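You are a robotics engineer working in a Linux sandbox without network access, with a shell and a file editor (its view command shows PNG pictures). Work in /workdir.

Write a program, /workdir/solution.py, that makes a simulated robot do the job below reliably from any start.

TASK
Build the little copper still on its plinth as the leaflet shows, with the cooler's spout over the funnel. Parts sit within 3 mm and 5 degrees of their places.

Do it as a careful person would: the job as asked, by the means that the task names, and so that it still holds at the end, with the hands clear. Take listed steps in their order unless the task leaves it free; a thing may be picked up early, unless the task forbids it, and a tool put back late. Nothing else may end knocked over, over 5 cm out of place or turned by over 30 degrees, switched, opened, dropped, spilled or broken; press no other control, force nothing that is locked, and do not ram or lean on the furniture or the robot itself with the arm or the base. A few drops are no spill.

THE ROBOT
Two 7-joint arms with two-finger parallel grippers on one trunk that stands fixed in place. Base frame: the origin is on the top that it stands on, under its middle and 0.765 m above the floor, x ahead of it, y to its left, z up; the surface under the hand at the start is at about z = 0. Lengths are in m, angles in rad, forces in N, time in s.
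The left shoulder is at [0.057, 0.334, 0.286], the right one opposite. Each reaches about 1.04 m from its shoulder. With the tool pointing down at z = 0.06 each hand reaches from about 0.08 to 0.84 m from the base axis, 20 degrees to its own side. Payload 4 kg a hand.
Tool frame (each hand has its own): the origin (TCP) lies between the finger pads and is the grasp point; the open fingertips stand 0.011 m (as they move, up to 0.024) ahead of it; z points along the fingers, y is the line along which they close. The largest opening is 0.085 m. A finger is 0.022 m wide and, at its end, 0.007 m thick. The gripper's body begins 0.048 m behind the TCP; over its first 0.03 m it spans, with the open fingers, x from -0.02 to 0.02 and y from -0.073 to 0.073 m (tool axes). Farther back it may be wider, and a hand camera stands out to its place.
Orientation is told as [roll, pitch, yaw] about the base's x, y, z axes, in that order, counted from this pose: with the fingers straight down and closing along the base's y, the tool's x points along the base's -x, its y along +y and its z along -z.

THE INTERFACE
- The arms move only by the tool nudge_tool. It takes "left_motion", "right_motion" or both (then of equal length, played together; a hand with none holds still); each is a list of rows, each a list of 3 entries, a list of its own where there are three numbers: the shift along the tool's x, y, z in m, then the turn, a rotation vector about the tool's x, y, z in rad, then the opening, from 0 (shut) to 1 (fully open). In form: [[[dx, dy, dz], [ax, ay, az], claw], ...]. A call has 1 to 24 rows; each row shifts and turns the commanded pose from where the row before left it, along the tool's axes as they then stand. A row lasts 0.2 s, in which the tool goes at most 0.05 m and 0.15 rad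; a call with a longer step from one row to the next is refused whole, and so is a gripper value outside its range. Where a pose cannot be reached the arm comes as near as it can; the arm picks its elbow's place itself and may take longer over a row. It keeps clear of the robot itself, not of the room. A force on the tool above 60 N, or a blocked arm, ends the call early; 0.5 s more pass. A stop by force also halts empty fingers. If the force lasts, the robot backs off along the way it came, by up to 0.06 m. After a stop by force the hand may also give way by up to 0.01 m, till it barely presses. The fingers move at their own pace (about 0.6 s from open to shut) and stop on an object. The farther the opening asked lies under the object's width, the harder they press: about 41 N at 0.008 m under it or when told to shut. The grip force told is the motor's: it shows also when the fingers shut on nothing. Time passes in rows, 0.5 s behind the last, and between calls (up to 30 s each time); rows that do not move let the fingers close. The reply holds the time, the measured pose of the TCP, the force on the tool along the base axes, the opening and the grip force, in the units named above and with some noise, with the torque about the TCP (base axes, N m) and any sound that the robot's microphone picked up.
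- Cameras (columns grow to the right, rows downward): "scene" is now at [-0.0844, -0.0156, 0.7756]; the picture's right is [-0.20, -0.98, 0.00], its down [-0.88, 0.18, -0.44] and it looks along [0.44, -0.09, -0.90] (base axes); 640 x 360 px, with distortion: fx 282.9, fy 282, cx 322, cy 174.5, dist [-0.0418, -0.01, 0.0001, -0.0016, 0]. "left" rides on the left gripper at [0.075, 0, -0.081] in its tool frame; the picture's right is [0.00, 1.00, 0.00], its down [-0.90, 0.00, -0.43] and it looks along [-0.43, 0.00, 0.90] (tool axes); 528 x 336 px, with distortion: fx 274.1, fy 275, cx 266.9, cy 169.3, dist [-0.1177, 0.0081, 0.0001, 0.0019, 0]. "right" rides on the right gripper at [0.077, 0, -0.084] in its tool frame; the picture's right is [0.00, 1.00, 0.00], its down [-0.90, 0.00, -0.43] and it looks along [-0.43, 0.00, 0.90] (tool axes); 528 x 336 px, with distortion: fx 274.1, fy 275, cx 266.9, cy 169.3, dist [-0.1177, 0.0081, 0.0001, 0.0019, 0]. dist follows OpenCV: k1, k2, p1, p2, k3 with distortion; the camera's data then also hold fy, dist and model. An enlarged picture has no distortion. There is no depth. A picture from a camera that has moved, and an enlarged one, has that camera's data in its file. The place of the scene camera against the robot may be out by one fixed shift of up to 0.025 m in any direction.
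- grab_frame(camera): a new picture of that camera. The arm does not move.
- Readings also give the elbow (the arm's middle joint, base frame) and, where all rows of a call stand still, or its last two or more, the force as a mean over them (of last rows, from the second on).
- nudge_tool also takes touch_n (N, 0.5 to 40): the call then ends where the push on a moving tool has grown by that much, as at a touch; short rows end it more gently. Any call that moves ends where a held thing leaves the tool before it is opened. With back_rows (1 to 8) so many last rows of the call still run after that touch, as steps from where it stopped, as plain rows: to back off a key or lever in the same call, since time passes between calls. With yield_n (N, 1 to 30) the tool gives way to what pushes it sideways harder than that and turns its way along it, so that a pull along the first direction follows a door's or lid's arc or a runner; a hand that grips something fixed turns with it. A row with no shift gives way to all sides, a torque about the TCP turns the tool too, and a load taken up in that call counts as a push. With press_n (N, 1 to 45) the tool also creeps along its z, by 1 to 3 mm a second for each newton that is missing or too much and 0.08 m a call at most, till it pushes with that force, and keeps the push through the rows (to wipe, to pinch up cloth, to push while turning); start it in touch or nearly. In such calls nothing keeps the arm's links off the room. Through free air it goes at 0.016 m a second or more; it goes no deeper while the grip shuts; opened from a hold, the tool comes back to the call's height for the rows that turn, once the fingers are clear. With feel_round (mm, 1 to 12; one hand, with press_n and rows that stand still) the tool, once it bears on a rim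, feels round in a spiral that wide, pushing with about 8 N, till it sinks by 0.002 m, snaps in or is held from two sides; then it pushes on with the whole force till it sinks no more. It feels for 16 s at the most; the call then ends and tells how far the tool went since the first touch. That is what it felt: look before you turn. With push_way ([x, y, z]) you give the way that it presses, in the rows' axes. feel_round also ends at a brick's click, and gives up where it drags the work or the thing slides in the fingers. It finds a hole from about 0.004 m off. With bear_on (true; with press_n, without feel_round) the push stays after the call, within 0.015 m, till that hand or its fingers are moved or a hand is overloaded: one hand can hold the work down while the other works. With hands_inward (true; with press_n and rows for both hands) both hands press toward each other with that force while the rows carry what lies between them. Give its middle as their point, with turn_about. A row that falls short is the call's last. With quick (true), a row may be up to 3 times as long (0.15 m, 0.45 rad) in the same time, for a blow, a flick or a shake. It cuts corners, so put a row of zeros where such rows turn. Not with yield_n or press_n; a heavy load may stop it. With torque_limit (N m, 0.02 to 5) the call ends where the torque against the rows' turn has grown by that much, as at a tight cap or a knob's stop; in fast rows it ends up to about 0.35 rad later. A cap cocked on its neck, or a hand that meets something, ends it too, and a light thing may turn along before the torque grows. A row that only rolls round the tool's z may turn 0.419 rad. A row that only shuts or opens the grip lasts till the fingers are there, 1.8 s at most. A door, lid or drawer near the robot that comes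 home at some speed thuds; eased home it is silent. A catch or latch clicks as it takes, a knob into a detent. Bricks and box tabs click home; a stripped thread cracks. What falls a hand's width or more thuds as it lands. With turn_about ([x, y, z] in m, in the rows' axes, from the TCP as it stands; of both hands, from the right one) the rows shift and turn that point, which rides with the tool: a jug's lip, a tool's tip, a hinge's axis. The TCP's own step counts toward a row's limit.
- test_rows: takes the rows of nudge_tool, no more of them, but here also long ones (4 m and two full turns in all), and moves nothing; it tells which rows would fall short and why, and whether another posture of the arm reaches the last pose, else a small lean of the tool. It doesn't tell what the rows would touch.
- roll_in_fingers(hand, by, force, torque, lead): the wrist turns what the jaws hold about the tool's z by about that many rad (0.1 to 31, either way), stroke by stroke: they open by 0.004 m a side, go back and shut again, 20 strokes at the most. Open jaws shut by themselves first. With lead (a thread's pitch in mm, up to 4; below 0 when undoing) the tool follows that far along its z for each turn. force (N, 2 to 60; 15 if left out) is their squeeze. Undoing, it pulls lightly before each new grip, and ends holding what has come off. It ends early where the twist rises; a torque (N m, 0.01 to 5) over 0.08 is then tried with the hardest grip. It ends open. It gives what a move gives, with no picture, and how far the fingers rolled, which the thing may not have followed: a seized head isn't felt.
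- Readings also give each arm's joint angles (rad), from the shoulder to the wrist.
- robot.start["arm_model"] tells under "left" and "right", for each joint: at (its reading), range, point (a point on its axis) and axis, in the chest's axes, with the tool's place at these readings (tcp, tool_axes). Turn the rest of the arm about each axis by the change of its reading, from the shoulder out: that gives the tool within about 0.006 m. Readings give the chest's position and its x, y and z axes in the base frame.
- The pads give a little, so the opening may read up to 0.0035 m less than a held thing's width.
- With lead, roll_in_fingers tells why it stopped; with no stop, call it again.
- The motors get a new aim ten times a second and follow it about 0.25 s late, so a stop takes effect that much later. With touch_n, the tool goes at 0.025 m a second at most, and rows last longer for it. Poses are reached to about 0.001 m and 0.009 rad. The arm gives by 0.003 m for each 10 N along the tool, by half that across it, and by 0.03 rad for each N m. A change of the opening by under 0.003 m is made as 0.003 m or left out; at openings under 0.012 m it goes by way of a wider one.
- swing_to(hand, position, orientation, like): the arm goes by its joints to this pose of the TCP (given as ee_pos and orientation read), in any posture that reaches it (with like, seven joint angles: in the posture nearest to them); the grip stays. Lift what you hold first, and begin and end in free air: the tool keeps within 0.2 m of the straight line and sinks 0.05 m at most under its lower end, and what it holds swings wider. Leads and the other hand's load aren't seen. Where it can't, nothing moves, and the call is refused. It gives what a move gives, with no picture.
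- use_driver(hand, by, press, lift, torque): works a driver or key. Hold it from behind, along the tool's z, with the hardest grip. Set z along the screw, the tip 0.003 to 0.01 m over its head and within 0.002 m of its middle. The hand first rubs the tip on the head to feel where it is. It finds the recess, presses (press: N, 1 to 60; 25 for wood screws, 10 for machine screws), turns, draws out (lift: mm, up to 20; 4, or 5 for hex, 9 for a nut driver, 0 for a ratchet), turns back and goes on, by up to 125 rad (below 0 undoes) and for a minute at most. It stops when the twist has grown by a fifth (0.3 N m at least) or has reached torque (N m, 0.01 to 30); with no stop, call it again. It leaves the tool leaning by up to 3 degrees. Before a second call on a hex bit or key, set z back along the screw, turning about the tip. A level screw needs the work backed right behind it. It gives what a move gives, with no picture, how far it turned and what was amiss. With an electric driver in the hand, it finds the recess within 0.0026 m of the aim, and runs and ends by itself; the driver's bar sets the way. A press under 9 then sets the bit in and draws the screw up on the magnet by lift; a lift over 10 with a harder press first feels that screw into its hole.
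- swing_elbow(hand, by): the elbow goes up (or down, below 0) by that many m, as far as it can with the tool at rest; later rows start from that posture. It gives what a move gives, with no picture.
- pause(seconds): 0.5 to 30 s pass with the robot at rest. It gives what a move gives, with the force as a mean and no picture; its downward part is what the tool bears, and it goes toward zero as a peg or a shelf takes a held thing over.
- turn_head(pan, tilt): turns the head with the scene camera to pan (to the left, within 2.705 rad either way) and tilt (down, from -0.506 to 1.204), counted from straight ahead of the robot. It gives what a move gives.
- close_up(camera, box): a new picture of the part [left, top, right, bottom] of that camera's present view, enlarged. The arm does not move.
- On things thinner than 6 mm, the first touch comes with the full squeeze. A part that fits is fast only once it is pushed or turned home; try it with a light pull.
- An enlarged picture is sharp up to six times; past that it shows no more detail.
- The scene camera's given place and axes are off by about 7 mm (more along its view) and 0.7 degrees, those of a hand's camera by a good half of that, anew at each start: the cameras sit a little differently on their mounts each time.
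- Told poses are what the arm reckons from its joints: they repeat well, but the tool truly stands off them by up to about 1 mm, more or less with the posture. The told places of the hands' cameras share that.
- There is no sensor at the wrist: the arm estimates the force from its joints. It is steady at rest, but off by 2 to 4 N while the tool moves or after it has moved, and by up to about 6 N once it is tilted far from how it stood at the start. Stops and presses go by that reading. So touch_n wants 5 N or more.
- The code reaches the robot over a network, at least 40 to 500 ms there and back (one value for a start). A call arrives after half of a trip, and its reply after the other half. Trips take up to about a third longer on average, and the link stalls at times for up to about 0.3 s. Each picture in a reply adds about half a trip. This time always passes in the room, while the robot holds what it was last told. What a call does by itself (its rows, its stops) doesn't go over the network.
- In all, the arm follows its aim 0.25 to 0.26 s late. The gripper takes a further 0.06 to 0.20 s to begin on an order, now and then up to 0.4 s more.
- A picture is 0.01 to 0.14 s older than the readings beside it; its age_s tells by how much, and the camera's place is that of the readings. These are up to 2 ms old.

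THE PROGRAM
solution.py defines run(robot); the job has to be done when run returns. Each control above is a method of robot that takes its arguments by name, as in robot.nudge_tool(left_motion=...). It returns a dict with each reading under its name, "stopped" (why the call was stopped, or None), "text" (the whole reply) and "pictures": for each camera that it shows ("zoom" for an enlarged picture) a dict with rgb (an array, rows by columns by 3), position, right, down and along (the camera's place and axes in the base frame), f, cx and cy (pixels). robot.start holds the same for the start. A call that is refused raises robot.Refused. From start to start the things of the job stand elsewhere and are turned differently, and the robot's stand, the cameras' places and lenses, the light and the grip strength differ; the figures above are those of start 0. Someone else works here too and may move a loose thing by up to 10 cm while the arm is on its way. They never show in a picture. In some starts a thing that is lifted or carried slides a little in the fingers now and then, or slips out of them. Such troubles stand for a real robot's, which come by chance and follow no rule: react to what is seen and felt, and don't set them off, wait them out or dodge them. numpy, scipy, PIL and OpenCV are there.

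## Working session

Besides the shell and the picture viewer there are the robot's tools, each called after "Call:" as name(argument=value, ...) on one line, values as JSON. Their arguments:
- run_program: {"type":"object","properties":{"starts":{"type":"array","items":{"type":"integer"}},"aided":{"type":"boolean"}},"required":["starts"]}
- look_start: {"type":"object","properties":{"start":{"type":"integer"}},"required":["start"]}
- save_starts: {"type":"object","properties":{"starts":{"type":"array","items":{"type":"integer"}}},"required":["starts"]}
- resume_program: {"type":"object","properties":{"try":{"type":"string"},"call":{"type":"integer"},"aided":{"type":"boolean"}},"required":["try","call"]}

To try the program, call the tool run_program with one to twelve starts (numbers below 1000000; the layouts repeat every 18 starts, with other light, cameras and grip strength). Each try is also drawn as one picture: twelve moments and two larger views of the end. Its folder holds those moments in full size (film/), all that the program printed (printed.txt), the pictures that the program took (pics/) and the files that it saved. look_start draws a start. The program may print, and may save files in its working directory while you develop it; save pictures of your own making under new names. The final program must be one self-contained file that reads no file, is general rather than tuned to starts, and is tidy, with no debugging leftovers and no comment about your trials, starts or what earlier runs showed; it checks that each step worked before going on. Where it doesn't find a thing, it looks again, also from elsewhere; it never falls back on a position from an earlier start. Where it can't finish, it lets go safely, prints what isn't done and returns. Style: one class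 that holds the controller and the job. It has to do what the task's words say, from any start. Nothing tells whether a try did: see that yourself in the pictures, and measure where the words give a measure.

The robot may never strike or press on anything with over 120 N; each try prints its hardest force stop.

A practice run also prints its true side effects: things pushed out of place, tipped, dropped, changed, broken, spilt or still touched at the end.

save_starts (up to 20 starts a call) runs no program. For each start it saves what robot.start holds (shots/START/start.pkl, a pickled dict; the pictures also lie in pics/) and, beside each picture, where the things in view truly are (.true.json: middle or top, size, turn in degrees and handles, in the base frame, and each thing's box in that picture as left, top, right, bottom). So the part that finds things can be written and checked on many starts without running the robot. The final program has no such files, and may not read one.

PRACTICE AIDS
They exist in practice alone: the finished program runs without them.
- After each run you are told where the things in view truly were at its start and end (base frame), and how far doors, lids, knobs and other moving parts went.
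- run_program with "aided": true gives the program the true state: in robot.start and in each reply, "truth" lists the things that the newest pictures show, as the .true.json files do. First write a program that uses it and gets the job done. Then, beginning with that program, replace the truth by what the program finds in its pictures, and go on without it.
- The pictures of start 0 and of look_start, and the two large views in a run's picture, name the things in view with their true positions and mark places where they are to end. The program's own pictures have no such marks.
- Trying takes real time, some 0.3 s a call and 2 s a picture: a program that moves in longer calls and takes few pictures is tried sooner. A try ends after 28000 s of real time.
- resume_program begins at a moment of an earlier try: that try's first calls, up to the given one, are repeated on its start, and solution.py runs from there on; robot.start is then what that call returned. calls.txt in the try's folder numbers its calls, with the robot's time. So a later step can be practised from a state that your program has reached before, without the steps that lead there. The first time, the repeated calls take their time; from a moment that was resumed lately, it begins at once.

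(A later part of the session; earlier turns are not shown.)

```bash
cd /workdir && cat dev/p2_*.py dev/p3_*.py
```

```text
# ------------------------------------------------------------ model fitting
# A view is a picture with its camera's pose (x right, y down, z along), the
# products of its colour gradients, and the things that may hide others in it.

EDGE_CONTRAST = 0.012
POINTS_ALIKE = 8
MAX_ZOOM = 2.2
FLOORS = (0, 8 * MM, 22 * MM)  # the table, a tray's mat, the plinth
MOUNT_SPREAD = [4 * MM, 4 * MM, 8 * MM, 0.007, 0.007, 0.007]
ARM_SPREAD = [0.4 * MM] * 3 + [0.001] * 3


def camera_pose(picture):
    axes = Rotation.from_matrix(np.array([picture["right"], picture["down"], picture["along"]]).T)
    return pose_of(picture["position"], axes.as_rotvec())


def zoom_box(lens, camera, points):
    """The box of a camera's picture that holds these points, in the picture's own proportions."""
    size = np.array(lens["rgb"].shape[1::-1])
    local = to_local(camera, points)
    flat = np.clip(local[:, :2] / np.maximum(local[:, 2:], 0.02), -1.2, 1.2)
    square = np.sum(flat ** 2, axis=1, keepdims=True)
    pixels = lens["f"] * flat * (1 + lens["dist"][0] * square + lens["dist"][1] * square ** 2) + [lens["cx"], lens["cy"]]
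    low, high = np.clip(pixels.min(axis=0) - 12, 0, size), np.clip(pixels.max(axis=0) + 12, 0, size)
    half = size / 2 * max(*((high - low) / size), 1 / MAX_ZOOM)
    middle = np.clip((low + high) / 2, half, size - half)
    return np.round(np.r_[middle - half, middle + half]).astype(int).tolist()


def view_of(picture, camera, **more):
    rgb = cv2.GaussianBlur(picture["rgb"].astype(np.float32), (0, 0), 0.7)
    gx, gy = (cv2.Scharr(rgb, cv2.CV_32F, *way) / 32 for way in ((1, 0), (0, 1)))
    light = cv2.GaussianBlur(rgb.mean(axis=2), (0, 0), 5) + 40
    tensor = np.dstack([(a * b).mean(axis=2) for a, b in ((gx, gx), (gx, gy), (gy, gy))]) / light[..., None] ** 2
    more = {"blockers": [], "response": None, **more}
    return Record(rgb=picture["rgb"], tensor=tensor, camera=camera, f=picture["f"],
                  middle=np.array([picture["cx"], picture["cy"]]), size=np.array(rgb.shape[1::-1]), **more)


def project(view, points):
    """Pixels and depths of points in a view."""
    p = to_local(view.camera, points)
    depth = np.maximum(p[..., 2], 1e-3)
    return view.f * p[..., :2] / depth[..., None] + view.middle, depth


def in_frame(view, pixels, border=3):
    return np.all((pixels > border) & (pixels < view.size - 1 - border), axis=-1)


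def expected_edges(view, shape, pose, others=()):
    """The shape's edge points that the view should show, with their tangents."""
    eye = view.camera[:3, 3]
    pixel, depth = project(view, to_world(pose, shape.centre))
    if depth < 0.03 or not in_frame(view, pixel, -view.f * shape.reach / depth):
        return np.zeros((0, 3)), np.zeros((0, 3))
    points, tangents = visible_edges(shape, to_local(pose, eye))
    points, tangents = to_world(pose, points), tangents @ pose[:3, :3].T
    shown = in_frame(view, project(view, points)[0])
    sight = to_world(pose, shape.centre) - eye
    for other, where, depth in [*view.blockers, *((s, p, 0.4 * MM) for s, p in others)]:
        offset = to_world(where, other.centre) - eye
        offset -= sight * min(offset @ sight / (sight @ sight), 1)
        if offset @ offset < (shape.reach + other.reach) ** 2:
            shown[shown] = ~hidden_by(other, where, points[shown], eye, 2.5 * MM, depth)
    return points[shown], tangents[shown]


def edge_evidence(view, points, tangents, reach):
    """Searches the picture across each expected edge, this far either way.

    Gives the offsets (m) and strengths (0 to 1) of the edges met, how a shift
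    of the point moves it across its edge, and the size of a pixel there."""
    pixels, depth = project(view, points)
    along = unit(project(view, points + 1e-4 * tangents)[0] - pixels)
    across = np.c_[-along[:, 1], along[:, 0]]
    scale = depth / view.f
    half = int(reach / np.median(scale)) + 4
    ticks = np.arange(-half, half + 1)
    where = (pixels[:, None] + ticks[:, None] * across[:, None]).astype(np.float32)
    xx, xy, yy = np.moveaxis(cv2.remap(view.tensor, where, None, cv2.INTER_CUBIC), -1, 0)
    nx, ny = across[:, :1], across[:, 1:]
    square = np.maximum(xx * nx * nx + 2 * xy * nx * ny + yy * ny * ny, 0)
    slope = np.sqrt(square)
    left, right = np.roll(slope, 1, axis=1), np.roll(slope, -1, axis=1)
    peak = (slope > left) & (slope >= right) & (square > 0.8 * (xx + yy))
    peak[:, [0, -1]] = False
    sharp = slope - ndimage.grey_opening(slope, size=(1, 9))
    strength = peak * sharp ** 2 / (sharp ** 2 + EDGE_CONTRAST ** 2)
    offset = (ticks + peak * 0.5 * (right - left) / np.maximum(2 * slope - left - right, 1e-9)) * scale[:, None]
    best = np.argsort(-strength, axis=1)[:, :6]
    slant = -np.sum(across * (pixels - view.middle), axis=1) / view.f
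    normal = np.c_[across, slant] @ view.camera[:3, :3].T
    return np.take_along_axis(offset, best, 1), np.take_along_axis(strength, best, 1), normal, scale


def gather_evidence(views, shape, pose, others, reach):
    """The edge evidence of all views, or None if they show too little of the shape."""
    found = []
    for view in views:
        points, tangents = expected_edges(view, shape, pose, others)
        if len(points) > 5:
            found.append((*edge_evidence(view, points, tangents, reach), points))
    if not found:
        return None
    offset, strength, normal, scale, points = (np.concatenate(x) for x in zip(*found))
    pivot = to_world(pose, shape.centre)
    arm = np.cross(points - pivot, normal)
    if shape.telltale:  # its spin is read from that piece alone
        arm -= np.outer(arm @ pose[:3, 2], pose[:3, 2])
    return Record(offset=offset, strength=strength, scale=scale, pivot=pivot, lever=np.c_[normal, arm])


def nearest_edges(evidence, moved, tolerance):
    """For each point, the offset and the weight of the edge that suits it best."""
    spread = np.maximum(tolerance, 0.7 * evidence.scale)[:, None]
    weight = evidence.strength * np.exp(-0.5 * ((evidence.offset - moved[:, None]) / spread) ** 2)
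    best = weight.argmax(axis=1)[:, None]
    return np.take_along_axis(evidence.offset, best, 1)[:, 0], weight.max(axis=1)


def search_twist(evidence, spread, reach):
    """The twist that lays most of the expected edges on real ones, by sampling."""
    rng = np.random.default_rng(0)
    use = rng.permutation(len(evidence.scale))[:500]
    ticks = np.linspace(-reach, reach, 81)
    gap = ticks[:, None] - evidence.offset[use, None]
    lever, rows = evidence.lever[use] * 40 / reach, np.arange(len(use)) * 81
    best = np.zeros((1, 6))
    for shrink in (1.0, 0.5, 0.25, 0.12):
        tolerance = np.maximum(0.2 * reach * shrink, 0.7 * evidence.scale[use])[:, None, None]
        field = (evidence.strength[use, None] * np.exp(-0.5 * (gap / tolerance) ** 2)).max(axis=2)
        field[:, [0, -1]] = 0
        tries = np.vstack([best, rng.choice(best, 800) + rng.normal(size=(800, 6)) * spread * shrink])
        cells = np.clip(tries @ lever.T + 40.5, 0, 80).astype(np.intp)
        best = tries[np.argsort(-field.ravel()[cells + rows].sum(axis=1))[:12]]
    return best[0]


def fit_pose(views, shape, pose, shift, turn, others=(), rounds=2):
    """Fits a pose that is good to about this shift (m) and turn (rad) to the views.

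    The result's support is the share of the expected edges that was found."""
    spread = np.r_[np.ones(3) * shift, np.ones(3) * turn]
    prior, done = np.diag(1 / spread ** 2), np.zeros(6)
    for step in range(rounds + 2):
        searching = step < rounds
        scope = spread * 0.4 ** step
        reach = max(searching * (2 * scope[:3].max() + scope[3:].max() * shape.reach), 1.2 * MM)
        evidence = gather_evidence(views, shape, pose, others, reach)
        if evidence is None:
            return Record(pose=pose, support=0.0, count=0)
        twist = search_twist(evidence, scope, reach) if searching else np.zeros(6)
        for tolerance in (0.4 * MM, 0.3 * MM, 0.2 * MM, 0.2 * MM):
            offset, weight = nearest_edges(evidence, evidence.lever @ twist, tolerance)
            weighted = evidence.lever.T * weight / (POINTS_ALIKE * np.maximum(evidence.scale, 0.3 * MM) ** 2)
            information = weighted @ evidence.lever
            twist = np.linalg.solve(information + prior, weighted @ offset - prior @ done)
        pose, done = twisted(pose, twist, evidence.pivot), done + twist
    weight = nearest_edges(evidence, evidence.lever @ twist, 0.3 * MM)[1]
    return Record(pose=pose, support=weight.mean(), count=len(weight), covariance=np.linalg.inv(information + prior))


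def fit_resting(views, shape, pose, shift, turn, others):
    """Fits a loose part. It is taken to rest on the floor that it is close to,
    and to stand upright if that suits the views as well."""
    def on_floor(pose, tilt):
        lowest = to_world(pose, shape.skin)[:, 2].min()
        floor = min(FLOORS, key=lambda z: abs(z - lowest))
        sink = (lowest - floor) * (abs(lowest - floor) < 3.5 * MM)
        sight = views[-1].camera[:3, 3] - to_world(pose, shape.centre)
        pose = shifted(pose, -sink * (sight / sight[2] if len(views) == 1 else UP))
        return fit_pose(views, shape, pose, [1.2 * MM, 1.2 * MM, 0.05 * MM if sink else 1.2 * MM], [tilt, tilt, 0.03], others)

    fit = on_floor(fit_pose(views, shape, pose, shift, turn, others).pose, 0.02)
    if angle_between(fit.pose[:3, 2], UP) > 35 * DEG:
        return fit
    top = np.r_[shape.centre[:2], 0.8 * shape.high[2]]
    upright = on_floor(pose_of(to_world(fit.pose, top), UP * heading(fit.pose)) @ pose_of(-top), 0.001)
    return upright if upright.support > fit.support - 0.03 else fit


def fit_held(view, shape, pose):
    """Fits a held part's pose in the tool's frame. One picture says little about
    its distance, so that is mostly kept, unless the part has slid in the fingers."""
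    to_tool = np.linalg.inv(view.tool)
    blockers = [(other, to_tool @ where, depth) for other, where, depth in view.fingers]
    view = Record(**{**vars(view), "camera": to_tool @ view.camera, "blockers": blockers})
    fit = fit_pose([view], shape, pose, np.array([1.2, 0.6, 1.2]) * MM, [0.01, 0.025, 0.01])
    slid = fit_pose([view], shape, pose, np.array([5, 1, 6]) * MM, [0.03, 0.15, 0.06], rounds=3)
    if slid.support > fit.support + 0.06:
        return slid
    centre = to_world(fit.pose, shape.centre)
    sight = unit(centre - view.camera[:3, 3])
    gap = (centre - to_world(pose, shape.centre)) @ sight
    fit.pose = shifted(fit.pose, -sight * np.clip(0.7 * gap, -MM, MM))
    return fit


def calibrate(views, shape, pose):
    """Finds how far each camera sits off its told mount, from the views of a shape
    that stands level on the table. Turns the views' cameras to suit, and gives
    the corrections and the shape's pose."""
    corrections = {view.hand: np.eye(4) for view in views}
    hands = list(corrections)
    prior = np.diag(np.r_[0.02, 0.02, 0.2 * MM, 0.001, 0.001, 0.1, MOUNT_SPREAD * len(hands)] ** -2.0)
    done = np.zeros(len(prior))
    for shift, turn, rounds in ((6 * MM, 0.02, 3), (2 * MM, 0.01, 1)):
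        pivot, terms = to_world(pose, shape.centre), []
        for view in views:
            fit = fit_pose([view], shape, pose, shift, turn, rounds=rounds)
            if fit.support > 0.45 and fit.count > 300:
                axes, eye, first = view.camera[:3, :3], view.camera[:3, 3], 6 + 6 * hands.index(view.hand)
                slope = np.eye(6, len(prior))
                slope[:, first:first + 6] = -np.block([[axes, np.cross(axes.T, pivot - eye).T], [0 * axes, axes]])
                gap = np.r_[to_world(fit.pose, shape.centre) - pivot, turn_between(pose, fit.pose)]
                terms.append((slope, gap, np.linalg.inv(fit.covariance + np.diag(np.square(ARM_SPREAD)))))
        trust = np.ones(len(terms))
        for _ in range(6):
            step = np.linalg.solve(prior + sum(t * a.T @ w @ a for t, (a, b, w) in zip(trust, terms)),
                                   sum(t * a.T @ w @ b for t, (a, b, w) in zip(trust, terms)) - prior @ done)
            trust = [1 / (1 + (a @ step - b) @ w @ (a @ step - b) / 12) for a, b, w in terms]
        pose, done = twisted(pose, step[:6], pivot), done + step
        for hand, twist in zip(hands, step[6:].reshape(-1, 2, 3)):
            corrections[hand] = corrections[hand] @ pose_of(*twist)
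            for view in views:
                view.camera = view.camera @ pose_of(*twist * (view.hand == hand))
    return corrections, pose, sum(trust)

# ----------------------------------------------------------------- the kit
# A part's frame has its origin under its middle and z up, as it stands in the
# still. grips lists the cylinders (foot, top, radius) that the pads may hold.

def turned_part(outline, grips, marks=()):
    return shape_of(lathe(outline, marks=marks), grips=grips)


def coil_shape():
    angle = np.linspace(0, 10 * np.pi, 81)
    helix = np.c_[22 * np.cos(angle), 22 * np.sin(angle), 3.3 + 8.8 * angle / (2 * np.pi)]
    link = [helix[-1], (13.3, 9.5, 50.7), (0, 0, 49.5)]
    socket = lathe([(0, 50), (3.8, 50), (9.6, 59.5), (9.6, 74), (7.5, 74), (5.7, 71), (5.7, 60), (0, 60)])
    return shape_of(socket, tube([*helix, *link[1:]], 2.7), grips=[(60, 74, 9.6)],
                    telltale=shape_of(tube(link, 2.7)))


def tub_shape():
    body = lathe([(0, 0), (20, 0), (21.5, 2), (21.5, 7), (29, 7), (29, 67), (26.5, 67), (26.2, 65.5), (26.2, 11), (0, 11)])
    spout = tube(bezier((0, -29, 21.5), (0, -46, 18), (0, -62, 17), (0, -58, 2)), 2.6)
    return shape_of(body, spout, grips=[(30, 67, 29)], telltale=shape_of(spout))


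def pipe_shape():
    low_end = lathe([(0, 0), (3.8, 0), (5, 2), (5, 11), (8.5, 11), (8.5, 18), (5.8, 18), (5.8, 22), (0, 22)], at=(70, 0, 0))
    high_end = lathe([(0, 52), (3.8, 52), (5, 54), (5, 63), (8.5, 63), (8.5, 68.5), (8.1, 68.5), (8.1, 83), (5.1, 83),
                      (3.6, 80.5), (3.6, 69), (0, 69)], at=(-70, 0, 0))
    bow = tube(bezier((70, 0, 16), (68.3, 0, 60.5), (-8.3, 0, 92), (-62, 0, 72.5)), 5.7)
    return shape_of(low_end, high_end, bow, grips=[(-11, 11, 5.7)],
                    grip_frame=pose_of((-8 * MM, 0, 76.3 * MM), (0, 99 * DEG, 0)))


def plinth_shape(outlined):
    rings = [lathe([(r, 0), (r + 4.5, 0), (r + 4.5, 4), (r + 3.45, 6.3), (r + 0.9, 6.3), (r, 4.5)], at=(x, y, 22))
             for r, x, y in ((20.5, -65, 21), (18.5, 75, 21), (18.5, 75, -37))]
    return shape_of(*rings, block((-130, -70, 0), (130, 70, 22), 1.5 if outlined else 10, shows_edges=outlined))


def tray_shape(*bushes):
    """A tray with its mat and its bushes (x, y, bore, radius, height)."""
    return shape_of(block((-140, -110, -20), (140, 110, 7.9), 6), block((-132, -102, 0), (132, 102, 8), 6),
                    *[lathe([(bore, 0), (radius, 0), (radius, height), (bore + 1.5, height), (bore, height - 2)], at=(x, y, 8))
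                      for x, y, bore, radius, height in bushes])


SHAPES = {
    "lamp": turned_part([(0, 0), (18.5, 0), (20, 2), (20, 18), (16, 22), (9, 22), (7.5, 19.7), (7.5, 11.5), (0, 11.5)],
                        [(7, 18, 20)]),
    "flask": turned_part([(0, 0), (16.5, 0), (18, 2), (18, 30), (9.5, 37.5), (9.5, 50), (7.5, 50), (5.5, 47), (5.5, 37.5),
                          (0, 37.5)], [(12, 30, 18), (38, 50, 9.5)]),
    "wick": turned_part([(0, 0), (5.5, 0), (7, 2), (7, 10), (12, 10), (12, 19), (3, 21), (3, 28), (2, 29), (0, 29)],
                        [(10, 19, 12)]),
    "funnel": turned_part([(0, 0), (4, 0), (5, 2), (5, 12), (9, 12), (16, 20), (16, 29), (14.4, 29), (14.4, 23), (12.5, 20),
                           (0, 14)], [(20, 29, 16)]),
    "stove": turned_part([(26.5, 0), (29, 0), (29, 53), (26.5, 53), (25.5, 51.5), (25.5, 1.5)], [(20, 53, 29)]),
    "pedestal": turned_part([(0, 0), (16.5, 0), (18, 2), (18, 12), (11, 17), (11, 60), (26, 68), (26, 73), (26, 80), (23, 80),
                             (22, 78.5), (22, 72.5), (0, 72.5)], [(68, 80, 26), (20, 58, 11)], marks=[7]),
    "boiler": turned_part([(0, 0), (23.5, 0), (25, 2), (25, 7), (33, 7), (41.5, 17), (45, 27), (45.6, 30), (45, 33), (42, 44),
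                           (36.5, 50), (29, 57.5), (23, 57.5), (23, 73), (21.6, 75), (19.7, 75), (19.7, 55), (30, 45),
                           (0, 45)], [(58, 73, 23)]),
    "tub": tub_shape(),
    "seal": turned_part([(24.5, 0), (28, 0), (28, 9), (24.5, 9), (23.5, 7.5), (23.5, 1.5)], [(0, 9, 28)]),
    "coil": coil_shape(),
    "column": turned_part([(24.5, 0), (27, 0), (27, 46), (24.5, 46), (23.5, 44.5), (23.5, 1.5)], [(16, 46, 27)]),
    "basket": turned_part([(0, 0), (21, 0), (22.5, 2.3), (22.5, 24.8), (21, 24.8), (21, 24.4), (6, 24.4), (6, 49), (4, 51),
                           (0, 51)], [(36, 49, 6)]),
    "head": turned_part([(19.3, 0), (21.7, 0), (23, 2), (23, 7), (26, 7), (29, 12), (29, 21), (28.5, 25), (23, 33.5),
                         (14.5, 40.5), (9.6, 46), (9.6, 59), (7.7, 59), (5.7, 56), (5.7, 45), (25, 24), (19.3, 7)],
                        [(46, 59, 9.6)], marks=[10]),
    "pipe": pipe_shape(),
    "thermometer": turned_part([(0, 0), (2, 0), (3, 2), (3, 13), (12, 13), (13, 14), (13, 23), (0, 23)], [(14, 23, 13)]),
    "plinth": plinth_shape(outlined=False),
    "boiler tray": tray_shape((-110, -4, 7.5, 12, 10), (-35, -2, 3.5, 8, 13)),
    "cooler tray": tray_shape((-110, 6, 5.5, 10, 12), (115, 70, 5.5, 10, 63), (115, -70, 5.5, 10, 11)),
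    "leaflet": shape_of(placed(block((0, -210, -4), (302, 210, 0), 10), pose_of((0, 0, 4.5 * MM), (0, -60 * DEG, 0))),
                        block((5, -210, 0), (190, 210, 4), 30, shows_edges=False)),
}
COLOURS = {
    "lamp": (140, 97, 58), "flask": (90, 90, 138), "wick": (180, 168, 166), "funnel": (192, 170, 158),
    "stove": (62, 52, 50), "pedestal": (126, 79, 55), "boiler": (152, 71, 43), "tub": (125, 46, 26),
    "seal": (190, 180, 173), "coil": (113, 94, 83), "column": (88, 45, 33), "basket": (118, 100, 133),
    "head": (139, 67, 46), "pipe": (144, 86, 51), "thermometer": (172, 162, 160),
}
OUTLINED_PLINTH = plinth_shape(outlined=True)
PLINTH_REGION = np.array([0.15, -0.25]), np.array([0.45, 0.25])
REVERSIBLE = ("stove", "seal", "column")
FURNITURE = {  # where to look for its centre
    "boiler tray": ((0.2, 0.08), (0.42, 0.46)),
    "cooler tray": ((0.2, -0.46), (0.42, -0.08)),
    "leaflet": ((0.46, -0.22), (0.7, 0.22)),
}

# The parts in the leaflet's order: how far each slides in, then the things that
# take it, each with a point of its own and the point of the part that meets it.
FOOT = (0, 0, 0)
SEATS = {
    "lamp": (7, ("plinth", (-65, 21, 22), FOOT)),
    "flask": (7, ("plinth", (75, -37, 22), FOOT)),
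    "wick": (10, ("lamp", (0, 0, 22), (0, 0, 10))),
    "funnel": (12, ("flask", (0, 0, 50), (0, 0, 12))),
    "stove": (41, ("plinth", (-65, 21, 22), FOOT)),
    "pedestal": (7, ("plinth", (75, 21, 22), FOOT)),
    "boiler": (7, ("stove", (0, 0, 53), (0, 0, 7))),
    "tub": (7, ("pedestal", (0, 0, 80), (0, 0, 7))),
    "seal": (18, ("boiler", (0, 0, 57.5), FOOT)),
    "coil": (57, ("tub", (0, 0, 11), FOOT)),
    "column": (9, ("boiler", (0, 0, 66.5), FOOT)),
    "basket": (38, ("column", (0, 0, 8.5), FOOT)),
    "head": (7, ("column", (0, 0, 46), (0, 0, 7))),
    "pipe": (11, ("head", (0, 0, 59), (-70, 0, 63)), ("coil", (0, 0, 74), (70, 0, 11))),
    "thermometer": (13, ("pipe", (-70, 0, 83), (0, 0, 13))),
}
```

```bash
cd /workdir && cat dev/p4_*.py dev/p5_*.py
```

```text
# ------------------------------------------------------------------ search
# Templates of a shape's edges are slid over the pictures, each laid onto one
# level plane, a tile of the table at a time.

CELL, TILE = 2 * MM, 16
TABLE = np.array([0.04, -0.54]), np.array([0.62, 0.54])
WHOLE_TABLE = np.array([-0.06, -0.56]), np.array([0.7, 0.56])
BINS, TEMPLATE_POINTS, SIGHT_STEP = 8, 72, 10 * DEG
PLAUSIBLE = 0.33


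def edge_response(view):
    """For each pixel and direction, how much more than by chance an edge runs close by."""
    if view.response is None:
        xx, xy, yy = np.moveaxis(view.tensor, -1, 0)
        angle, slope = 0.5 * np.arctan2(2 * xy, xx - yy), np.sqrt(0.5 * (xx + yy + np.hypot(xx - yy, 2 * xy)))
        rows, columns = np.indices(slope.shape, np.float32)
        beside = [cv2.remap(slope, columns + k * np.cos(angle), rows + k * np.sin(angle), cv2.INTER_LINEAR) for k in (-1, 1)]
        strength = (slope >= np.maximum(*beside)) * slope ** 2 / (slope ** 2 + (2 * EDGE_CONTRAST) ** 2)
        layers = []
        for k in range(BINS):
            match = strength * np.sin(angle - k * np.pi / BINS).astype(np.float32) ** 16
            near = cv2.GaussianBlur(cv2.dilate(match, np.ones((3, 3))), (0, 0), 1.0)
            layers.append(near - cv2.blur(near, (31, 31)))
        view.response = np.array(layers)
    return view.response


def templates(shape, eyes):
    """Samples of the shape's edges (point, tangent) for eyes given from its centre."""
    def template(polar, azimuth):
        if (polar, azimuth) not in shape.templates:
            if shape.round and azimuth:
                found = template(polar, 0) @ spun(azimuth * SIGHT_STEP)[:3, :3].T
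            else:
                sight = Rotation.from_euler("yz", [polar * SIGHT_STEP + 0.01, azimuth * SIGHT_STEP]).apply(UP)
                found = np.stack(visible_edges(shape, shape.centre + 0.35 * sight), axis=1)
                found = np.resize(found[np.random.default_rng(0).permutation(len(found))], (TEMPLATE_POINTS, 2, 3))
            shape.templates[polar, azimuth] = found
        return shape.templates[polar, azimuth]

    steps = np.c_[angle_between(eyes, UP), np.arctan2(eyes[:, 1], eyes[:, 0]) % (2 * np.pi)] / SIGHT_STEP
    return np.array([template(*key) for key in np.round(steps).astype(int).tolist()])


def tilted(tilts):
    """Orientations with these tilts (degrees) toward all sides."""
    angles = [(tilt, way) for tilt in tilts for way in np.linspace(0, 360, 1 + int(26 * np.sin(tilt * DEG)), endpoint=False)]
    return Rotation.from_euler("yz", angles, degrees=True).as_matrix()


def turned(yaws, pitches=(0,), rolls=(0,)):
    """Orientations with all these angles (degrees)."""
    return Rotation.from_euler("xyz", list(product(rolls, pitches, yaws)), degrees=True).as_matrix()


def likely_turns(name, fallen):
    if name == "pipe":
        return turned(range(0, 360, 8), (-12, 0, 12), (-90, -65, 65, 90)) if fallen else turned(range(0, 360, 5))
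    return tilted(range(0, 91 if name in REVERSIBLE else 181, 15) if fallen else (0, 13, 26))


def search(views, shape, turns, floor, low, high, slack=2):
    """Likely poses of a shape that rests on a floor in one of these orientations,
    the best first. Each picture may disagree by slack cells."""
    heights = floor - ((shape.skin - shape.centre) @ turns[:, 2].T).min(axis=0)
    plane, span, border = heights.mean(), TILE + 2 * slack, int(shape.reach / CELL) + 50
    tiles = np.ceil((high - low) / (CELL * TILE)).astype(int)
    origin = low - CELL * (border + slack)
    cells = origin + CELL * np.moveaxis(np.indices(tiles * TILE + 2 * border + span), 0, -1)
    sums = {}
    for view in views:
        pixels = project(view, np.dstack([cells, np.full(cells.shape[:2], plane)]))[0].astype(np.float32)
        flat = np.array([100 * cv2.remap(layer, pixels, None, cv2.INTER_LINEAR) for layer in edge_response(view)], np.int16)
        windows = np.lib.stride_tricks.sliding_window_view(flat, (span, span), axis=(1, 2))
        eye = view.camera[:3, 3]
        for tile in np.ndindex(*tiles):
            middle = low + CELL * (TILE * np.array(tile) + (TILE - 1) / 2)
            pixel, depth = project(view, np.r_[middle, plane])
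            if not in_frame(view, pixel, -0.7 * view.f * shape.reach / depth):
                continue
            centres = np.c_[np.tile(middle, (len(turns), 1)), heights]
            edges = templates(shape, np.einsum("nij,ni->nj", turns, eye - centres))
            points = (edges[:, :, 0] - shape.centre) @ turns.transpose(0, 2, 1) + centres[:, None]
            seen = project(view, points)[0]
            along = project(view, points + 1e-4 * edges[:, :, 1] @ turns.transpose(0, 2, 1))[0] - seen
            layer = np.round(np.arctan2(along[..., 1], along[..., 0]) * BINS / np.pi).astype(int) % BINS
            ground = eye[:2] + (points[..., :2] - eye[:2]) * (eye[2] - plane) / np.maximum(eye[2] - points[..., 2:], 0.01)
            at = np.clip(np.round((ground - origin) / CELL - (span - 1) / 2).astype(int), 0, np.array(windows.shape[1:3]) - 1)
            score = windows[layer, at[..., 0], at[..., 1]].sum(axis=1, dtype=np.int16)
            loose = cv2.dilate(score.reshape(-1, span), np.ones((2 * slack + 1,) * 2)).reshape(score.shape)
            score = (0.8 * loose + 0.2 * score).astype(np.float32)[:, slack:slack + TILE, slack:slack + TILE]
            total, count = sums.get(tile, (0, TEMPLATE_POINTS))
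            sums[tile] = total + score, count + in_frame(view, seen).sum(axis=1)

    found = []
    for tile, (total, count) in sums.items():
        score = total.max(axis=(1, 2)) / (100 * count)
        for k in np.argsort(-score)[:max(3, 60 // len(sums))]:
            place = low + CELL * (TILE * np.array(tile) + np.unravel_index(total[k].argmax(), (TILE, TILE)))
            pose = np.eye(4)
            pose[:3] = np.c_[turns[k], np.r_[place, heights[k]] - turns[k] @ shape.centre]
            found.append(Record(pose=pose, score=score[k]))
    return sorted(found, key=lambda f: -f.score)


def distinct(shape, guesses, count):
    """The first few guesses that differ in place or in direction."""
    kept = []
    for guess in guesses:
        if all(np.linalg.norm(to_world(guess.pose, shape.centre) - to_world(k.pose, shape.centre)) > 0.012
               or angle_between(guess.pose[:3, 2], k.pose[:3, 2]) > 18 * DEG for k in kept):
            kept.append(guess)
        if len(kept) == count or guess.score < 0.6 * guesses[0].score:
            break
    return kept


def strike_out(views, shape, pose):
    """Keeps later searches off the edges that a known thing accounts for."""
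    for view in views:
        mask = np.zeros(view.size[::-1], np.uint8)
        pixels, depth = project(view, to_world(pose, shape.skin) if shape.grips else expected_edges(view, shape, pose)[0])
        shown = in_frame(view, pixels, -10)
        for pixel, radius in zip(pixels[shown].astype(int).tolist(), 3.5 * MM * view.f / depth[shown]):
            cv2.circle(mask, pixel, int(min(radius, 20) + 1), 1, -1)
        edge_response(view)[:, mask > 0] = 0


def best_yaw(views, shape, pose, others=()):
    """The pose spun about its own axis to where its telltale piece is seen, and how clearly."""
    def support(yaw):
        spin = pose @ spun(yaw)
        evidence = gather_evidence(views, shape.telltale, spin, [(shape, spin), *others], 2 * MM)
        return np.sum(nearest_edges(evidence, 0 * evidence.scale, 0.7 * MM)[1] - 0.35) if evidence else 0

    yaws = np.arange(0, 360, 4) * DEG
    supports = np.array([support(yaw) for yaw in yaws])
    rival = max(supports[np.abs(wrapped(yaws - yaws[supports.argmax()])) > 15 * DEG].max(), 0)
    yaws = yaws[supports.argmax()] + np.arange(-6, 6.1, 0.25) * DEG
    supports = ndimage.gaussian_filter1d([support(yaw) for yaw in yaws], 3)
    return pose @ spun(yaws[supports.argmax()]), supports.max() - rival


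def colour_gap(views, name, pose):
    """How far the hue seen at a pose is from the part's own."""
    shape, seen = SHAPES[name], [COLOURS[name]]
    for view in views:
        points = to_world(pose, shape.skin[::3])
        points = points[in_frame(view, project(view, points)[0])]
        points = points[~hidden_by(shape, pose, points, view.camera[:3, 3], 1.5 * MM, 0.2 * MM)]
        seen.extend(view.rgb[tuple(np.round(project(view, points)[0][:, ::-1]).astype(int).T)])
    ratio = np.log((np.median(seen, axis=0) + 3) / np.add(COLOURS[name], 3))
    return np.linalg.norm(ratio - ratio[1])


def plausibility(views, name, fit, known):
    """A fit's support, lessened if it has the wrong colour, floats, sinks in or takes another part's place."""
    points = to_world(fit.pose, SHAPES[name].skin)
    distances = [(shape, distance_to(shape, to_local(pose, points))) for shape, pose in known]
    gap = min([points[:, 2].min()] + [d.min() for _, d in distances])
    taken = max([0] + [np.mean(d < 1.5 * MM) for shape, d in distances if shape.grips])
    return (fit.support - 0.4 * max(colour_gap(views, name, fit.pose) - 0.2, 0)
            - 0.03 * max(abs(gap) / MM - 2, 0) - 2 * max(taken - 0.08, 0))


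def candidates(views, name, fallen, floor, region, others):
    """Fits, each with its plausibility, of the places where the views may show a loose part."""
    shape = SHAPES[name]
    guesses = distinct(shape, search(views, shape, likely_turns(name, fallen), floor, *region), 5)
    fits = [fit_pose(views, shape, guess.pose, 3 * MM, 0.15, others) for guess in guesses]
    return [(plausibility(views, name, fit, others), name, fit) for fit in fits]


def around(point, reach):
    return point[:2] - reach, point[:2] + reach


def identify(views, names, known, region):
    """The poses of those of the named loose parts that the views show in a region.
    Standing parts are sought first, then fallen ones, then those on the plinth."""
    found, others = {}, [(SHAPES[name], pose) for name, pose in known.items()]
    for view in views:
        view.response = None
    for name, pose in known.items():
        if "tray" not in name:
            strike_out(views, SHAPES[name], pose)
    for fallen, floor in ((False, 5 * MM), (True, 5 * MM), (True, 24 * MM)):
        pool = [c for name in names if name not in found for c in candidates(views, name, fallen, floor, region, others)]
        for _, name, fit in sorted(pool, key=lambda c: -c[0]):
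            shape = SHAPES[name]
            if name in found or (score := plausibility(views, name, fit, others)) < PLAUSIBLE - 0.05:
                continue
            if shape.round and (shape.reach < 25 * MM or score < 0.45):
                lowest, spot = to_world(fit.pose, shape.skin)[:, 2].min(), around(to_world(fit.pose, shape.centre), 15 * MM)
                score, _, fit = max([(score, name, fit), *candidates(views, name, True, lowest, spot, others)], key=lambda c: c[0])
            if score > PLAUSIBLE:
                pose = best_yaw(views, shape, fit.pose, others)[0] if shape.telltale else fit.pose
                found[name] = fit_resting(views, shape, pose, 1.5 * MM, 0.05, others).pose
                others.append((shape, found[name]))
                strike_out(views, shape, found[name])
    return found

# ---------------------------------------------------------- arms and hands

HANDS = ("left", "right")
SIDE = {"left": 1.0, "right": -1.0}
SHOULDER = np.array([0.06, 0.33, 0.286])
UPPER_ARM, FOREARM, WRIST_TO_TCP = 0.421, 0.314, 0.3095
SWIVEL = 30 * DEG
FINGERS_DOWN = np.diag([-1.0, 1.0, -1.0])
MAX_OPENING = 0.085
ROW_SHIFT, ROW_TURN, CALL_ROWS = 0.04, 0.135, 24


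def tool_pose(position, roll=0.0, pitch=0.0, yaw=0.0):
    pose = pose_of(position)
    pose[:3, :3] = Rotation.from_euler("xyz", [roll, pitch, yaw]).as_matrix() @ FINGERS_DOWN
    return pose


def for_hand(hand, poses):
    """Mirrors tool poses of the left hand to this hand, or back."""
    mirror = np.diag([1, SIDE[hand], 1, 1])
    return mirror @ poses @ mirror


def wrist_joints(hand, poses, swivel):
    """The last four joint angles and the elbow's height for stacked tool poses, with the elbow swung out this far."""
    def signed(a, b, axis):
        return np.arctan2(np.sum(np.cross(a, b) * axis, axis=1), np.sum(a * b, axis=1))

    poses = for_hand(hand, poses)
    tool = poses[:, :3, 2]
    wrist = poses[:, :3, 3] - WRIST_TO_TCP * tool - SHOULDER
    span, way = np.linalg.norm(wrist, axis=1, keepdims=True), unit(wrist)
    ahead = np.clip((span ** 2 + UPPER_ARM ** 2 - FOREARM ** 2) / (2 * span * UPPER_ARM), -0.9999, 0.9999)
    over = unit(UP - way * way[:, 2:])
    upper = ahead * way + np.sqrt(1 - ahead ** 2) * (np.cos(swivel) * over + np.sin(swivel) * np.cross(over, way))
    fore = unit(wrist - UPPER_ARM * upper)
    axis4, axis6 = unit(np.cross(upper, fore)), unit(np.cross(fore, tool))
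    return (angle_between(upper, fore), signed(axis4, axis6, fore), angle_between(fore, tool),
            signed(axis6, -poses[:, :3, 1], tool), SHOULDER[2] + UPPER_ARM * upper[:, 2])


def joint_room(hand, poses):
    """How far (rad) stacked tool poses keep from joint limits, from stretched joints and from a low elbow."""
    rooms = []
    for swivel in (0, SWIVEL):
        q4, q5, q6, q7, elbow = wrist_joints(hand, poses, swivel)
        rooms += [4 * (2.5 - q4), q4 - 0.5, 2.6 - np.abs(q5), 2 * (q6 - 0.2), 1.95 - q6, 3.0 - np.abs(q7), 6 * (elbow - 0.35)]
    return np.min(rooms, axis=0)


def tip_ahead(opening):
    """How far the fingertips stand ahead of the TCP; they swing on links."""
    return np.sqrt(0.057 ** 2 - (opening / 2 - 0.005) ** 2) - 0.0325


@cache
def hand_shape(opening):
    """The gripper with its camera and wrist in the tool's frame, and the room that each skin point needs."""
    y, tip = opening / 2 / MM, tip_ahead(opening) / MM
    knuckle = -62 - 25 * (y / 42.5) ** 1.3
    finger = [((-11, y, tip - 4), (11, y + 7, tip), 4), ((-11, y, tip - 38), (11, y + 7, tip - 4), 6),
              ((-7, y + 7, tip - 38), (7, y + 13.5, tip - 7), 8), ((-15, y, tip - 50), (15, y + 16, tip - 38), 11),
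              ((-15, y + 8, tip - 62), (15, y + 34, tip - 44), 14), ((-14, 30, knuckle - 7), (14, max(66, y + 31), tip - 62), 20)]
    other = [((a[0], -b[1], a[2]), (b[0], -a[1], b[2]), step) for a, b, step in finger]
    body = [((-20, -41, -98), (20, 41, -48), 17), ((-55, -13, -118), (-32, 13, -82), 20),
            ((65, -15, -115), (99, 15, -86), 16), ((35, -54, -168), (80, 54, -140), 30)]
    blocks = [block(a, b, step, shows_edges=False) for a, b, step in finger + other + body]
    wrist = [[0.042 * np.cos(a), 0.042 * np.sin(a), z] for z in np.arange(-0.1, -0.37, -0.025) for a in np.arange(10) * np.pi / 5]
    skin = np.vstack([b.skin for b in blocks] + [wrist])
    room = np.interp(skin[:, 2] / MM, [-150, tip - 45, tip - 15], [12 * MM, 5 * MM, 1.5 * MM])
    return Record(skin=skin, room=room, fingers=[shape_of(*blocks[:6]), shape_of(*blocks[6:12]), shape_of(blocks[12])])


def straight(start, end, step=ROW_SHIFT):
    """Poses on the straight way from one pose to another, without the first."""
    shift, turn = end[:3, 3] - start[:3, 3], turn_between(start, end)
    count = int(max(np.linalg.norm(shift) / step, np.linalg.norm(turn) / ROW_TURN)) + 1
    return np.array([twisted(start, np.r_[shift, turn] * k / count, start[:3, 3]) for k in range(1, count + 1)])


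def sweep(hand, start, end):
    """Poses from start to end with the wrist going round the shoulder, and the
    tool spinning the way that its last joint allows."""
    axis = np.cross(start[:3, 2], end[:3, 2])
    lean = unit(axis) * angle_between(start[:3, 2], end[:3, 2])
    spin = turn_between(pose_of(turn=lean) @ start, end) @ end[:3, 2]
    shoulder = SHOULDER * [1, SIDE[hand], 0]
    wrists = [(p[:3, 3] - WRIST_TO_TCP * p[:3, 2] - shoulder) @ [1, 1j, 0] for p in (start, end)]
    ways = []
    for total in (spin, spin - np.copysign(2 * np.pi, spin)):
        count = 1 + int(max(1.3 * np.linalg.norm(end[:3, 3] - start[:3, 3]) / ROW_SHIFT,
                            np.hypot(np.linalg.norm(lean), total) / (0.95 * ROW_TURN)))
        share = np.linspace(0, 1, count + 1)
        poses = np.array([pose_of(turn=lean * s) @ start @ spun(total * s) for s in share])
        wrist = np.interp(share, [0, 1], np.abs(wrists)) * np.exp(1j * np.interp(share, [0, 1], np.angle(wrists)))
        poses[:, :3, 3] = np.c_[wrist.real, wrist.imag, share] + shoulder + WRIST_TO_TCP * poses[:, :3, 2]
        poses[:, 2, 3] = np.interp(share, [0, 1], [start[2, 3], end[2, 3]])
        ways.append((np.abs(np.diff(wrist_joints(hand, poses, SWIVEL)[3])).max() > np.pi, poses[1:]))
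    return min(ways, key=lambda way: way[0])[1]


def rows_along(start, path, claw):
    """The rows of nudge_tool that lead through a path of poses."""
    rows = []
    for pose in path:
        step = np.linalg.inv(start) @ pose
        rows.append([step[:3, 3].tolist(), Rotation.from_matrix(step[:3, :3]).as_rotvec().tolist(), claw])
        start = pose
    return rows
```

```bash
cd /workdir && cat dev/p6_*.py
```

```text
# ---------------------------------------------------------------- planning

HOME_YAW = 150 * DEG
HOME = tool_pose((0.22, 0.63, 0.36), yaw=HOME_YAW)
PARKED = {hand: for_hand(hand, HOME) for hand in HANDS}
HOME_JOINTS = [-1.08, 0.07, 0.0, 1.62, 0.0, 1.45, 1.6]
PILLAR = shape_of(lathe([(0, 0), (45, 0), (45, 210), (56, 240), (56, 700), (0, 700)]))
PILLARS = [(PILLAR, pose_of(foot)) for foot in ((0.06, 0.33, 0), (0.06, -0.33, 0), (-0.03, 0, 0))]
IDLE_HAND = shape_of(block((-60, -80, -340), (100, 80, 15), 40))
SPINS = np.array([spun(angle) for angle in np.arange(0, 360, 15) * DEG])
STAND_OFF, ASIDE_RISE = 0.07, 0.013
DRAWN_BACK = pose_of(UP * -STAND_OFF)
CRUISE = 0.105  # clears any loose part, wherever it has been put
SPARE, RELEASE_SPARE = (16 * MM, 9 * MM), 8 * MM
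COMFORT, FAIR_COST = 8 * MM, 4.5


def gaps_to(obstacles, points, room):
    """For stacked sets of points, how much more than their room they keep from each obstacle."""
    low, high = points.min(axis=(0, 1)), points.max(axis=(0, 1))
    gaps = np.ones((len(obstacles), len(points)))
    for gap, (shape, pose) in zip(gaps, obstacles):
        centre = to_world(pose, shape.centre)
        if np.linalg.norm(centre - np.clip(centre, low, high)) < shape.reach + 0.03:
            local = to_local(pose, points)
            near = np.all(np.abs(local - shape.centre) < shape.high - shape.centre + 0.03, axis=-1)
            distance = np.ones(near.shape)
            distance[near] = distance_to(shape, local[near])
            gap[:] = (distance - room).min(axis=1)
    return gaps


def crowding(poses, skin, room, obstacles):
    """A cost for stacked poses of a skin that grows as it nears the table or a
    thing, and is infinite where it lacks its room."""
    points = to_world(poses, skin)
    gaps = np.vstack([(points[..., 2] - room).min(axis=1), gaps_to(obstacles, points, room)])
    return np.where(gaps < 0, np.inf, np.maximum(1 - gaps / COMFORT, 0) ** 2).sum(axis=0)


def crowding_along(poses, opening, ways, lengths, obstacles, cost):
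    """Adds to a cost the worst crowding of the hand as it draws away from each pose."""
    hand, worst = hand_shape(opening), np.zeros(len(poses))
    for length in lengths:
        left = np.isfinite(cost + worst)
        if left.any():
            there = shifted(poses, ways * length)[left]
            worst[left] = np.maximum(worst[left], crowding(there, hand.skin, hand.room, obstacles))
    return cost + worst


def posture_cost(hand, poses, way, length):
    """A cost for tool poses that lean or that come near the arm's limits, there or further along a way."""
    room = np.minimum(joint_room(hand, poses), joint_room(hand, shifted(poses, way * length)))
    lean = angle_between(poses[:, :3, 2], -UP)
    return np.where((room > 0.08) & (lean < 100 * DEG), 0.8 * (lean / (45 * DEG)) ** 1.5 + 2 * np.maximum(0.35 - room, 0), np.inf)


@cache
def grips_of(name):
    """The ways to hold a part. Each has tool poses in the part's frame, spun
    about the held cylinder, with costs that favour a long line of contact."""
    shape, grips = SHAPES[name], []
    spins = getattr(shape, "grip_frame", np.eye(4)) @ SPINS
    for rank, (foot, top, radius) in enumerate(np.array(shape.grips) * MM):
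        heights = np.linspace(top - 4.5 * MM, foot + 4.5 * MM, 1 + int((top - foot) / (14 * MM)))
        line, width = UP * np.linspace(foot, top, 120)[:, None], 2 * radius
        tip = tip_ahead(width)
        for height, depth, aside, lean in product(heights, (1.3, 2.5, 4.5, 7.5, 11), (0, 6), range(-165, 181, 15)):
            base = tool_pose(UP * height, pitch=lean * DEG) @ pose_of((np.sign(np.sin(2 * lean * DEG)) * aside * MM, 0, depth * MM - tip))
            x, _, z = to_local(base, line).T
            contact = (top - foot) * np.mean((np.abs(x) < 10 * MM) & (z < tip) & (z > tip - 35 * MM)) / MM
            if contact < 5.4 or depth < 0.07 * min(abs(lean), 180 - abs(lean), 60) or (aside and (lean % 90 == 0 or top - foot > 15 * MM)):
                continue
            poses = spins @ base
            trial = poses[:1] if shape.round else poses
            gaps = [gaps_to([(shape, np.eye(4))], to_world(shifted(trial, -trial[:, :3, 2] * back), hand.skin), hand.room * share)
                    for hand, share, back in [(hand_shape(width + 3 * MM), 0.2, 0)]
                    + [(hand_shape(width + SPARE[1]), 0.6, back) for back in np.arange(0, STAND_OFF, 0.01)]]
            cost = 0.3 * rank + 0.04 * (max(16 - contact, 0) + max(7.5 - depth, 0) + aside) + 0.2 * max(8 - contact, 0) ** 2
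            cost = np.where(np.min(gaps, axis=(0, 1)) > 0, cost, np.inf) * np.ones(len(poses))
            if np.isfinite(cost).any():
                grips.append(Record(poses=poses, width=width, cost=cost))
    return grips


def way_out(shape, pose, parts):
    """The direction in which a part comes free of the others: straight up, unless one overhangs it."""
    def scraping(way):
        points = to_world(np.array([shifted(pose, way * length) for length in np.arange(4, 70, 6) * MM]), shape.skin)
        return np.maximum(-gaps_to(parts, points, 0.5 * MM).min(axis=1), 0).sum() + 5 * MM * (1 - way[2]) ** 0.5

    return min(tilted((0, 25, 50))[:, :, 2], key=scraping)


def seat_of(name, poses):
    """Where a part belongs, from the poses of the things that take it."""
    _, *hosts = SEATS[name]
    points = np.array([to_world(poses[host], np.multiply(point, MM)) for host, point, _ in hosts])
    own = np.mean([point for _, _, point in hosts], axis=0) * MM
    yaw = heading(poses["plinth"]) if len(hosts) == 1 else np.arctan2(*(points[1] - points[0])[1::-1])
    return pose_of(points.mean(axis=0), UP * yaw) @ pose_of(-own)


def alike(shape, a, b, shift, turn):
    """Whether two poses of a shape differ by less than this; a round shape's spin does not count."""
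    angle = angle_between(a[:3, 2], b[:3, 2]) if shape.round else np.linalg.norm(turn_between(a, b))
    return np.linalg.norm(to_world(a, shape.centre) - to_world(b, shape.centre)) < shift and angle < turn


def resting_poses(name, tilt, poses):
    """Poses with this tilt at which a part can be put aside, on the freest spot of either tray."""
    shape, rests = SHAPES[name], []
    taken = np.vstack([to_world(pose, SHAPES[other].skin) for other, pose in poses.items() if other != name])
    taken = cKDTree(taken[taken[:, 2] > 0.01, :2])
    for tray, side in (("boiler tray", 1), ("cooler tray", -1)):
        grid = to_world(poses[tray], np.array(list(product(range(-10, 91, 10), range(-70, 71, 10), [8]))) * MM)
        free = np.minimum(taken.query(grid[:, :2])[0], shape.reach + 0.04)
        best = np.argmax(free - 0.05 * np.hypot(grid[:, 0] - 0.36, grid[:, 1] - 0.26 * side))
        yaws = range(0, 360, 45) if tilt or not shape.round else [0]
        for turn in turned(yaws, [tilt]) if free[best] > shape.reach + 4 * MM else ():
            rests.append(np.eye(4))
            rests[-1][:3] = np.c_[turn, grid[best] - turn @ shape.centre - UP * ((shape.skin - shape.centre) @ turn[2]).min()]
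    return rests


def placing_cost(places, width, rise, obstacles, cost):
    """Adds to a cost the crowding of the hand as it lowers a part, lets go and draws back."""
    cost = crowding_along(places, width, UP, np.linspace(0, rise, 4), obstacles, cost)
    return crowding_along(places, width + RELEASE_SPARE, -places[:, :3, 2], (0, 0.015, 0.035, STAND_OFF), obstacles, cost)


def plan_carry(name, pose, goals, rise, obstacles, shunned=(), limit=20):
    """The best hand and grip to take a part from its pose to one of the goals,
    onto which it is lowered by rise; None if all cost over the limit. Grips like the
    shunned tool poses are taken only for want of others."""
    shape = SHAPES[name]
    way = way_out(shape, pose, [(s, p) for s, p in obstacles if s.grips])
    pairing = 0 if shape.round else np.where(np.eye(len(SPINS)), 0, np.inf)
    options = []
    for hand, grip in product(HANDS, grips_of(name)):
        picks = pose @ grip.poses
        taking = grip.cost + posture_cost(hand, picks, -picks[:, :3, 2], STAND_OFF) + 2 * max(-SIDE[hand] * pose[1, 3], 0)
        taking += sum(np.sum(picks[:, :3, :3] * tried[:3, :3], axis=(1, 2)) > 2.7 for tried in shunned)
        for goal in goals if np.isfinite(taking).any() else ():
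            places = goal @ grip.poses
            spin = [wrist_joints(hand, poses, 0)[3] for poses in (picks, places)]
            between = pairing + 0.05 * np.abs(spin[0][:, None] - spin[1]) + 0.02 * np.abs(spin[1])
            putting = posture_cost(hand, places, UP, rise + 0.05)
            options.append(((taking[:, None] + between + putting).min(), hand, grip, goal, taking, between, putting))

    best = Record(cost=limit)
    for bound, hand, grip, goal, taking, between, putting in sorted(options, key=lambda option: option[0]):
        if bound >= best.cost - 0.05:
            break
        picks, places = pose @ grip.poses, goal @ grip.poses
        putting = np.where((taking[:, None] + between + putting).min(axis=0) < best.cost, putting, np.inf)
        putting = placing_cost(places, grip.width, rise, obstacles, putting)
        taking = np.where((taking[:, None] + between + putting).min(axis=1) < best.cost, taking, np.inf)
        taking = crowding_along(picks, grip.width, way, (0, 0.012, 0.03, 0.05), obstacles, taking)
        for rank, spare in enumerate(SPARE):
            opening = min(grip.width + spare, MAX_OPENING)
            total = between + putting + 0.4 * rank + crowding_along(
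                picks, opening, -picks[:, :3, 2], (0, 0.01, 0.022, 0.036, 0.052, STAND_OFF), obstacles, taking)[:, None]
            if total.min() < best.cost:
                i, j = np.unravel_index(total.argmin(), total.shape)
                best = Record(cost=total.min(), name=name, hand=hand, width=grip.width, opening=opening, way=way,
                              grip=grip.poses[i], goal=goal, place=places[j])
    return best if best.cost < limit else None


def plan_place(held, tool, goals, rise, obstacles):
    """The tool pose that best brings a part, as it is held, to one of the goals,
    with that goal's index; earlier goals are preferred. None if there is none."""
    spins = SPINS if SHAPES[held.name].round else SPINS[:1]
    places = np.concatenate([goal @ spins for goal in goals]) @ np.linalg.inv(held.pose)
    index = np.arange(len(places)) // len(spins)
    cost = posture_cost(held.hand, places, UP, rise + 0.05) + 2 * (index > 0) - 0.2 * np.sum(places[:, :3, :3] * tool[:3, :3], axis=(1, 2))
    cost = placing_cost(places, held.width, rise, obstacles, cost)
    return Record(place=places[cost.argmin()], index=index[cost.argmin()]) if np.isfinite(cost.min()) else None


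def obstacles_among(poses, *left_out):
    return PILLARS + [(SHAPES[name], pose) for name, pose in poses.items() if name not in left_out]


def plan_aside(name, poses, shunned=()):
    """A carry that puts a part on a free spot, standing, lying or at least as it is."""
    tilt = angle_between(poses[name][:3, 2], UP) / DEG
    for rests in (resting_poses(name, angle, poses) for angle in (90 * (tilt > 50), tilt)):
        if plan := plan_carry(name, poses[name], rests, ASIDE_RISE, obstacles_among(poses, name), shunned):
            return plan
    return None


def plan_step(name, poses, loose, shunned):
    """The next carry toward seating a part: onto its seat if a fair grip allows it, else to a
    place where it can be gripped anew, else a carry of the loose part that is in the way."""
    pose, seat, rise = poses[name], seat_of(name, poses), SEATS[name][0] * MM
    obstacles = obstacles_among(poses, name)

    def detour():
        rests = resting_poses(name, 0, poses) + (resting_poses(name, 90, poses) if pose[2, 2] < 0.8 else [])
        best, limit = None, 2 * FAIR_COST
        for rest in rests:
            first = plan_carry(name, pose, [rest], ASIDE_RISE, obstacles, shunned, min(limit, FAIR_COST))
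            if second := first and plan_carry(name, rest, [seat], rise, obstacles, limit=min(limit - first.cost, FAIR_COST)):
                best, limit = first, first.cost + second.cost - 0.3
        return best

    def clearing():
        gaps = {other: min(np.linalg.norm(poses[other][:2, 3] - p[:2, 3]) for p in (pose, seat)) - SHAPES[other].reach
                for other in loose if other != name}
        plans = (plan_aside(other, poses) for other in sorted(gaps, key=gaps.get) if gaps[other] < 0.1)
        return next(filter(None, plans), None)

    return (plan_carry(name, pose, [seat], rise, obstacles, shunned, FAIR_COST) or detour()
            or plan_carry(name, pose, [seat], rise, obstacles, shunned) or plan_aside(name, poses, shunned) or clearing())


def aimed(mount, target, yaw, pitch, distance):
    """The tool pose from which a camera on this mount sees a target, clear above the fingers."""
    pose = tool_pose((0, 0, 0), pitch=pitch * DEG, yaw=yaw * DEG)
    return shifted(pose, target - to_world(pose @ mount, unit(np.array([0, -0.2, 1])) * distance))


def plan_look(hand, mount, target, direction, distance, obstacles):
    """The cost and the tool pose of the best look at a target from about this direction and distance."""
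    stops = list(product(range(0, 360, 20), (-30, -15, 0, 15, 30), distance * np.array([1, 1.2, 1.45, 1.75])))
    poses = np.array([aimed(mount, target, *stop) for stop in stops])
    sight = (poses @ mount)[:, :3, 3] - target
    cost = (posture_cost(hand, poses, UP, 0.05) + 4 * angle_between(sight, direction)
            + np.linalg.norm(sight, axis=1) / distance + np.where(poses[:, 2, 3] < CRUISE + 0.02, np.inf, 0))
    cost = crowding_along(poses, MAX_OPENING, UP, (-0.015, 0.02), obstacles, cost)
    return cost.min(), poses[cost.argmin()]


def plan_route(hand, start, end, opening, load, obstacles):
    """The lowest free path between two tool poses: up, across and down, if need be by
    way of the open middle of the table. The load holds points of a carried part in
    the tool's frame. None if there is none."""
    shape = hand_shape(opening)
    skin, room = np.vstack([shape.skin, load]), np.r_[np.maximum(shape.room, 8 * MM), np.full(len(load), 9 * MM)]
    limit = min(0, joint_room(hand, start[None])[0] - 0.05)

    def free(path, skin, room):
        fine = np.concatenate([straight(a, b, 0.015) for a, b in zip(path, path[1:])])
        return joint_room(hand, fine).min() > limit and np.isfinite(crowding(fine, skin, room, obstacles)).all()

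    def cruising(pose):
        return pose[2, 3] + CRUISE - (skin @ pose[2, :3] + pose[2, 3]).min()

    lowest = min(start[2, 3], end[2, 3])
    if np.linalg.norm(end[:2, 3] - start[:2, 3]) > 0.08:
        lowest = max(lowest, cruising(start), cruising(end))
    for height in np.arange(lowest, 0.5, 0.02):
        first, last = (shifted(pose, UP * max(height - pose[2, 3], 0)) for pose in (start, end))
        if np.isinf(crowding(np.array([first, last]), skin, room, obstacles)).any() or not all(
                free(way, shape.skin, 0.5 * shape.room) for way in ([first, start], [last, end])):
            continue
        inward = [shifted(pose, [max(0.35 - pose[0, 3], 0), -0.3 * pose[1, 3], 0]) for pose in (first, last)]
        for stops in ([first, last], [first, inward[1], last], [first, inward[0], last], [first, *inward, last]):
            across = [pose for a, b in zip(stops, stops[1:]) for pose in sweep(hand, a, b)]
            if free([first, *across], skin, room):
                return [first, first, *across, last, end]
    return None
```

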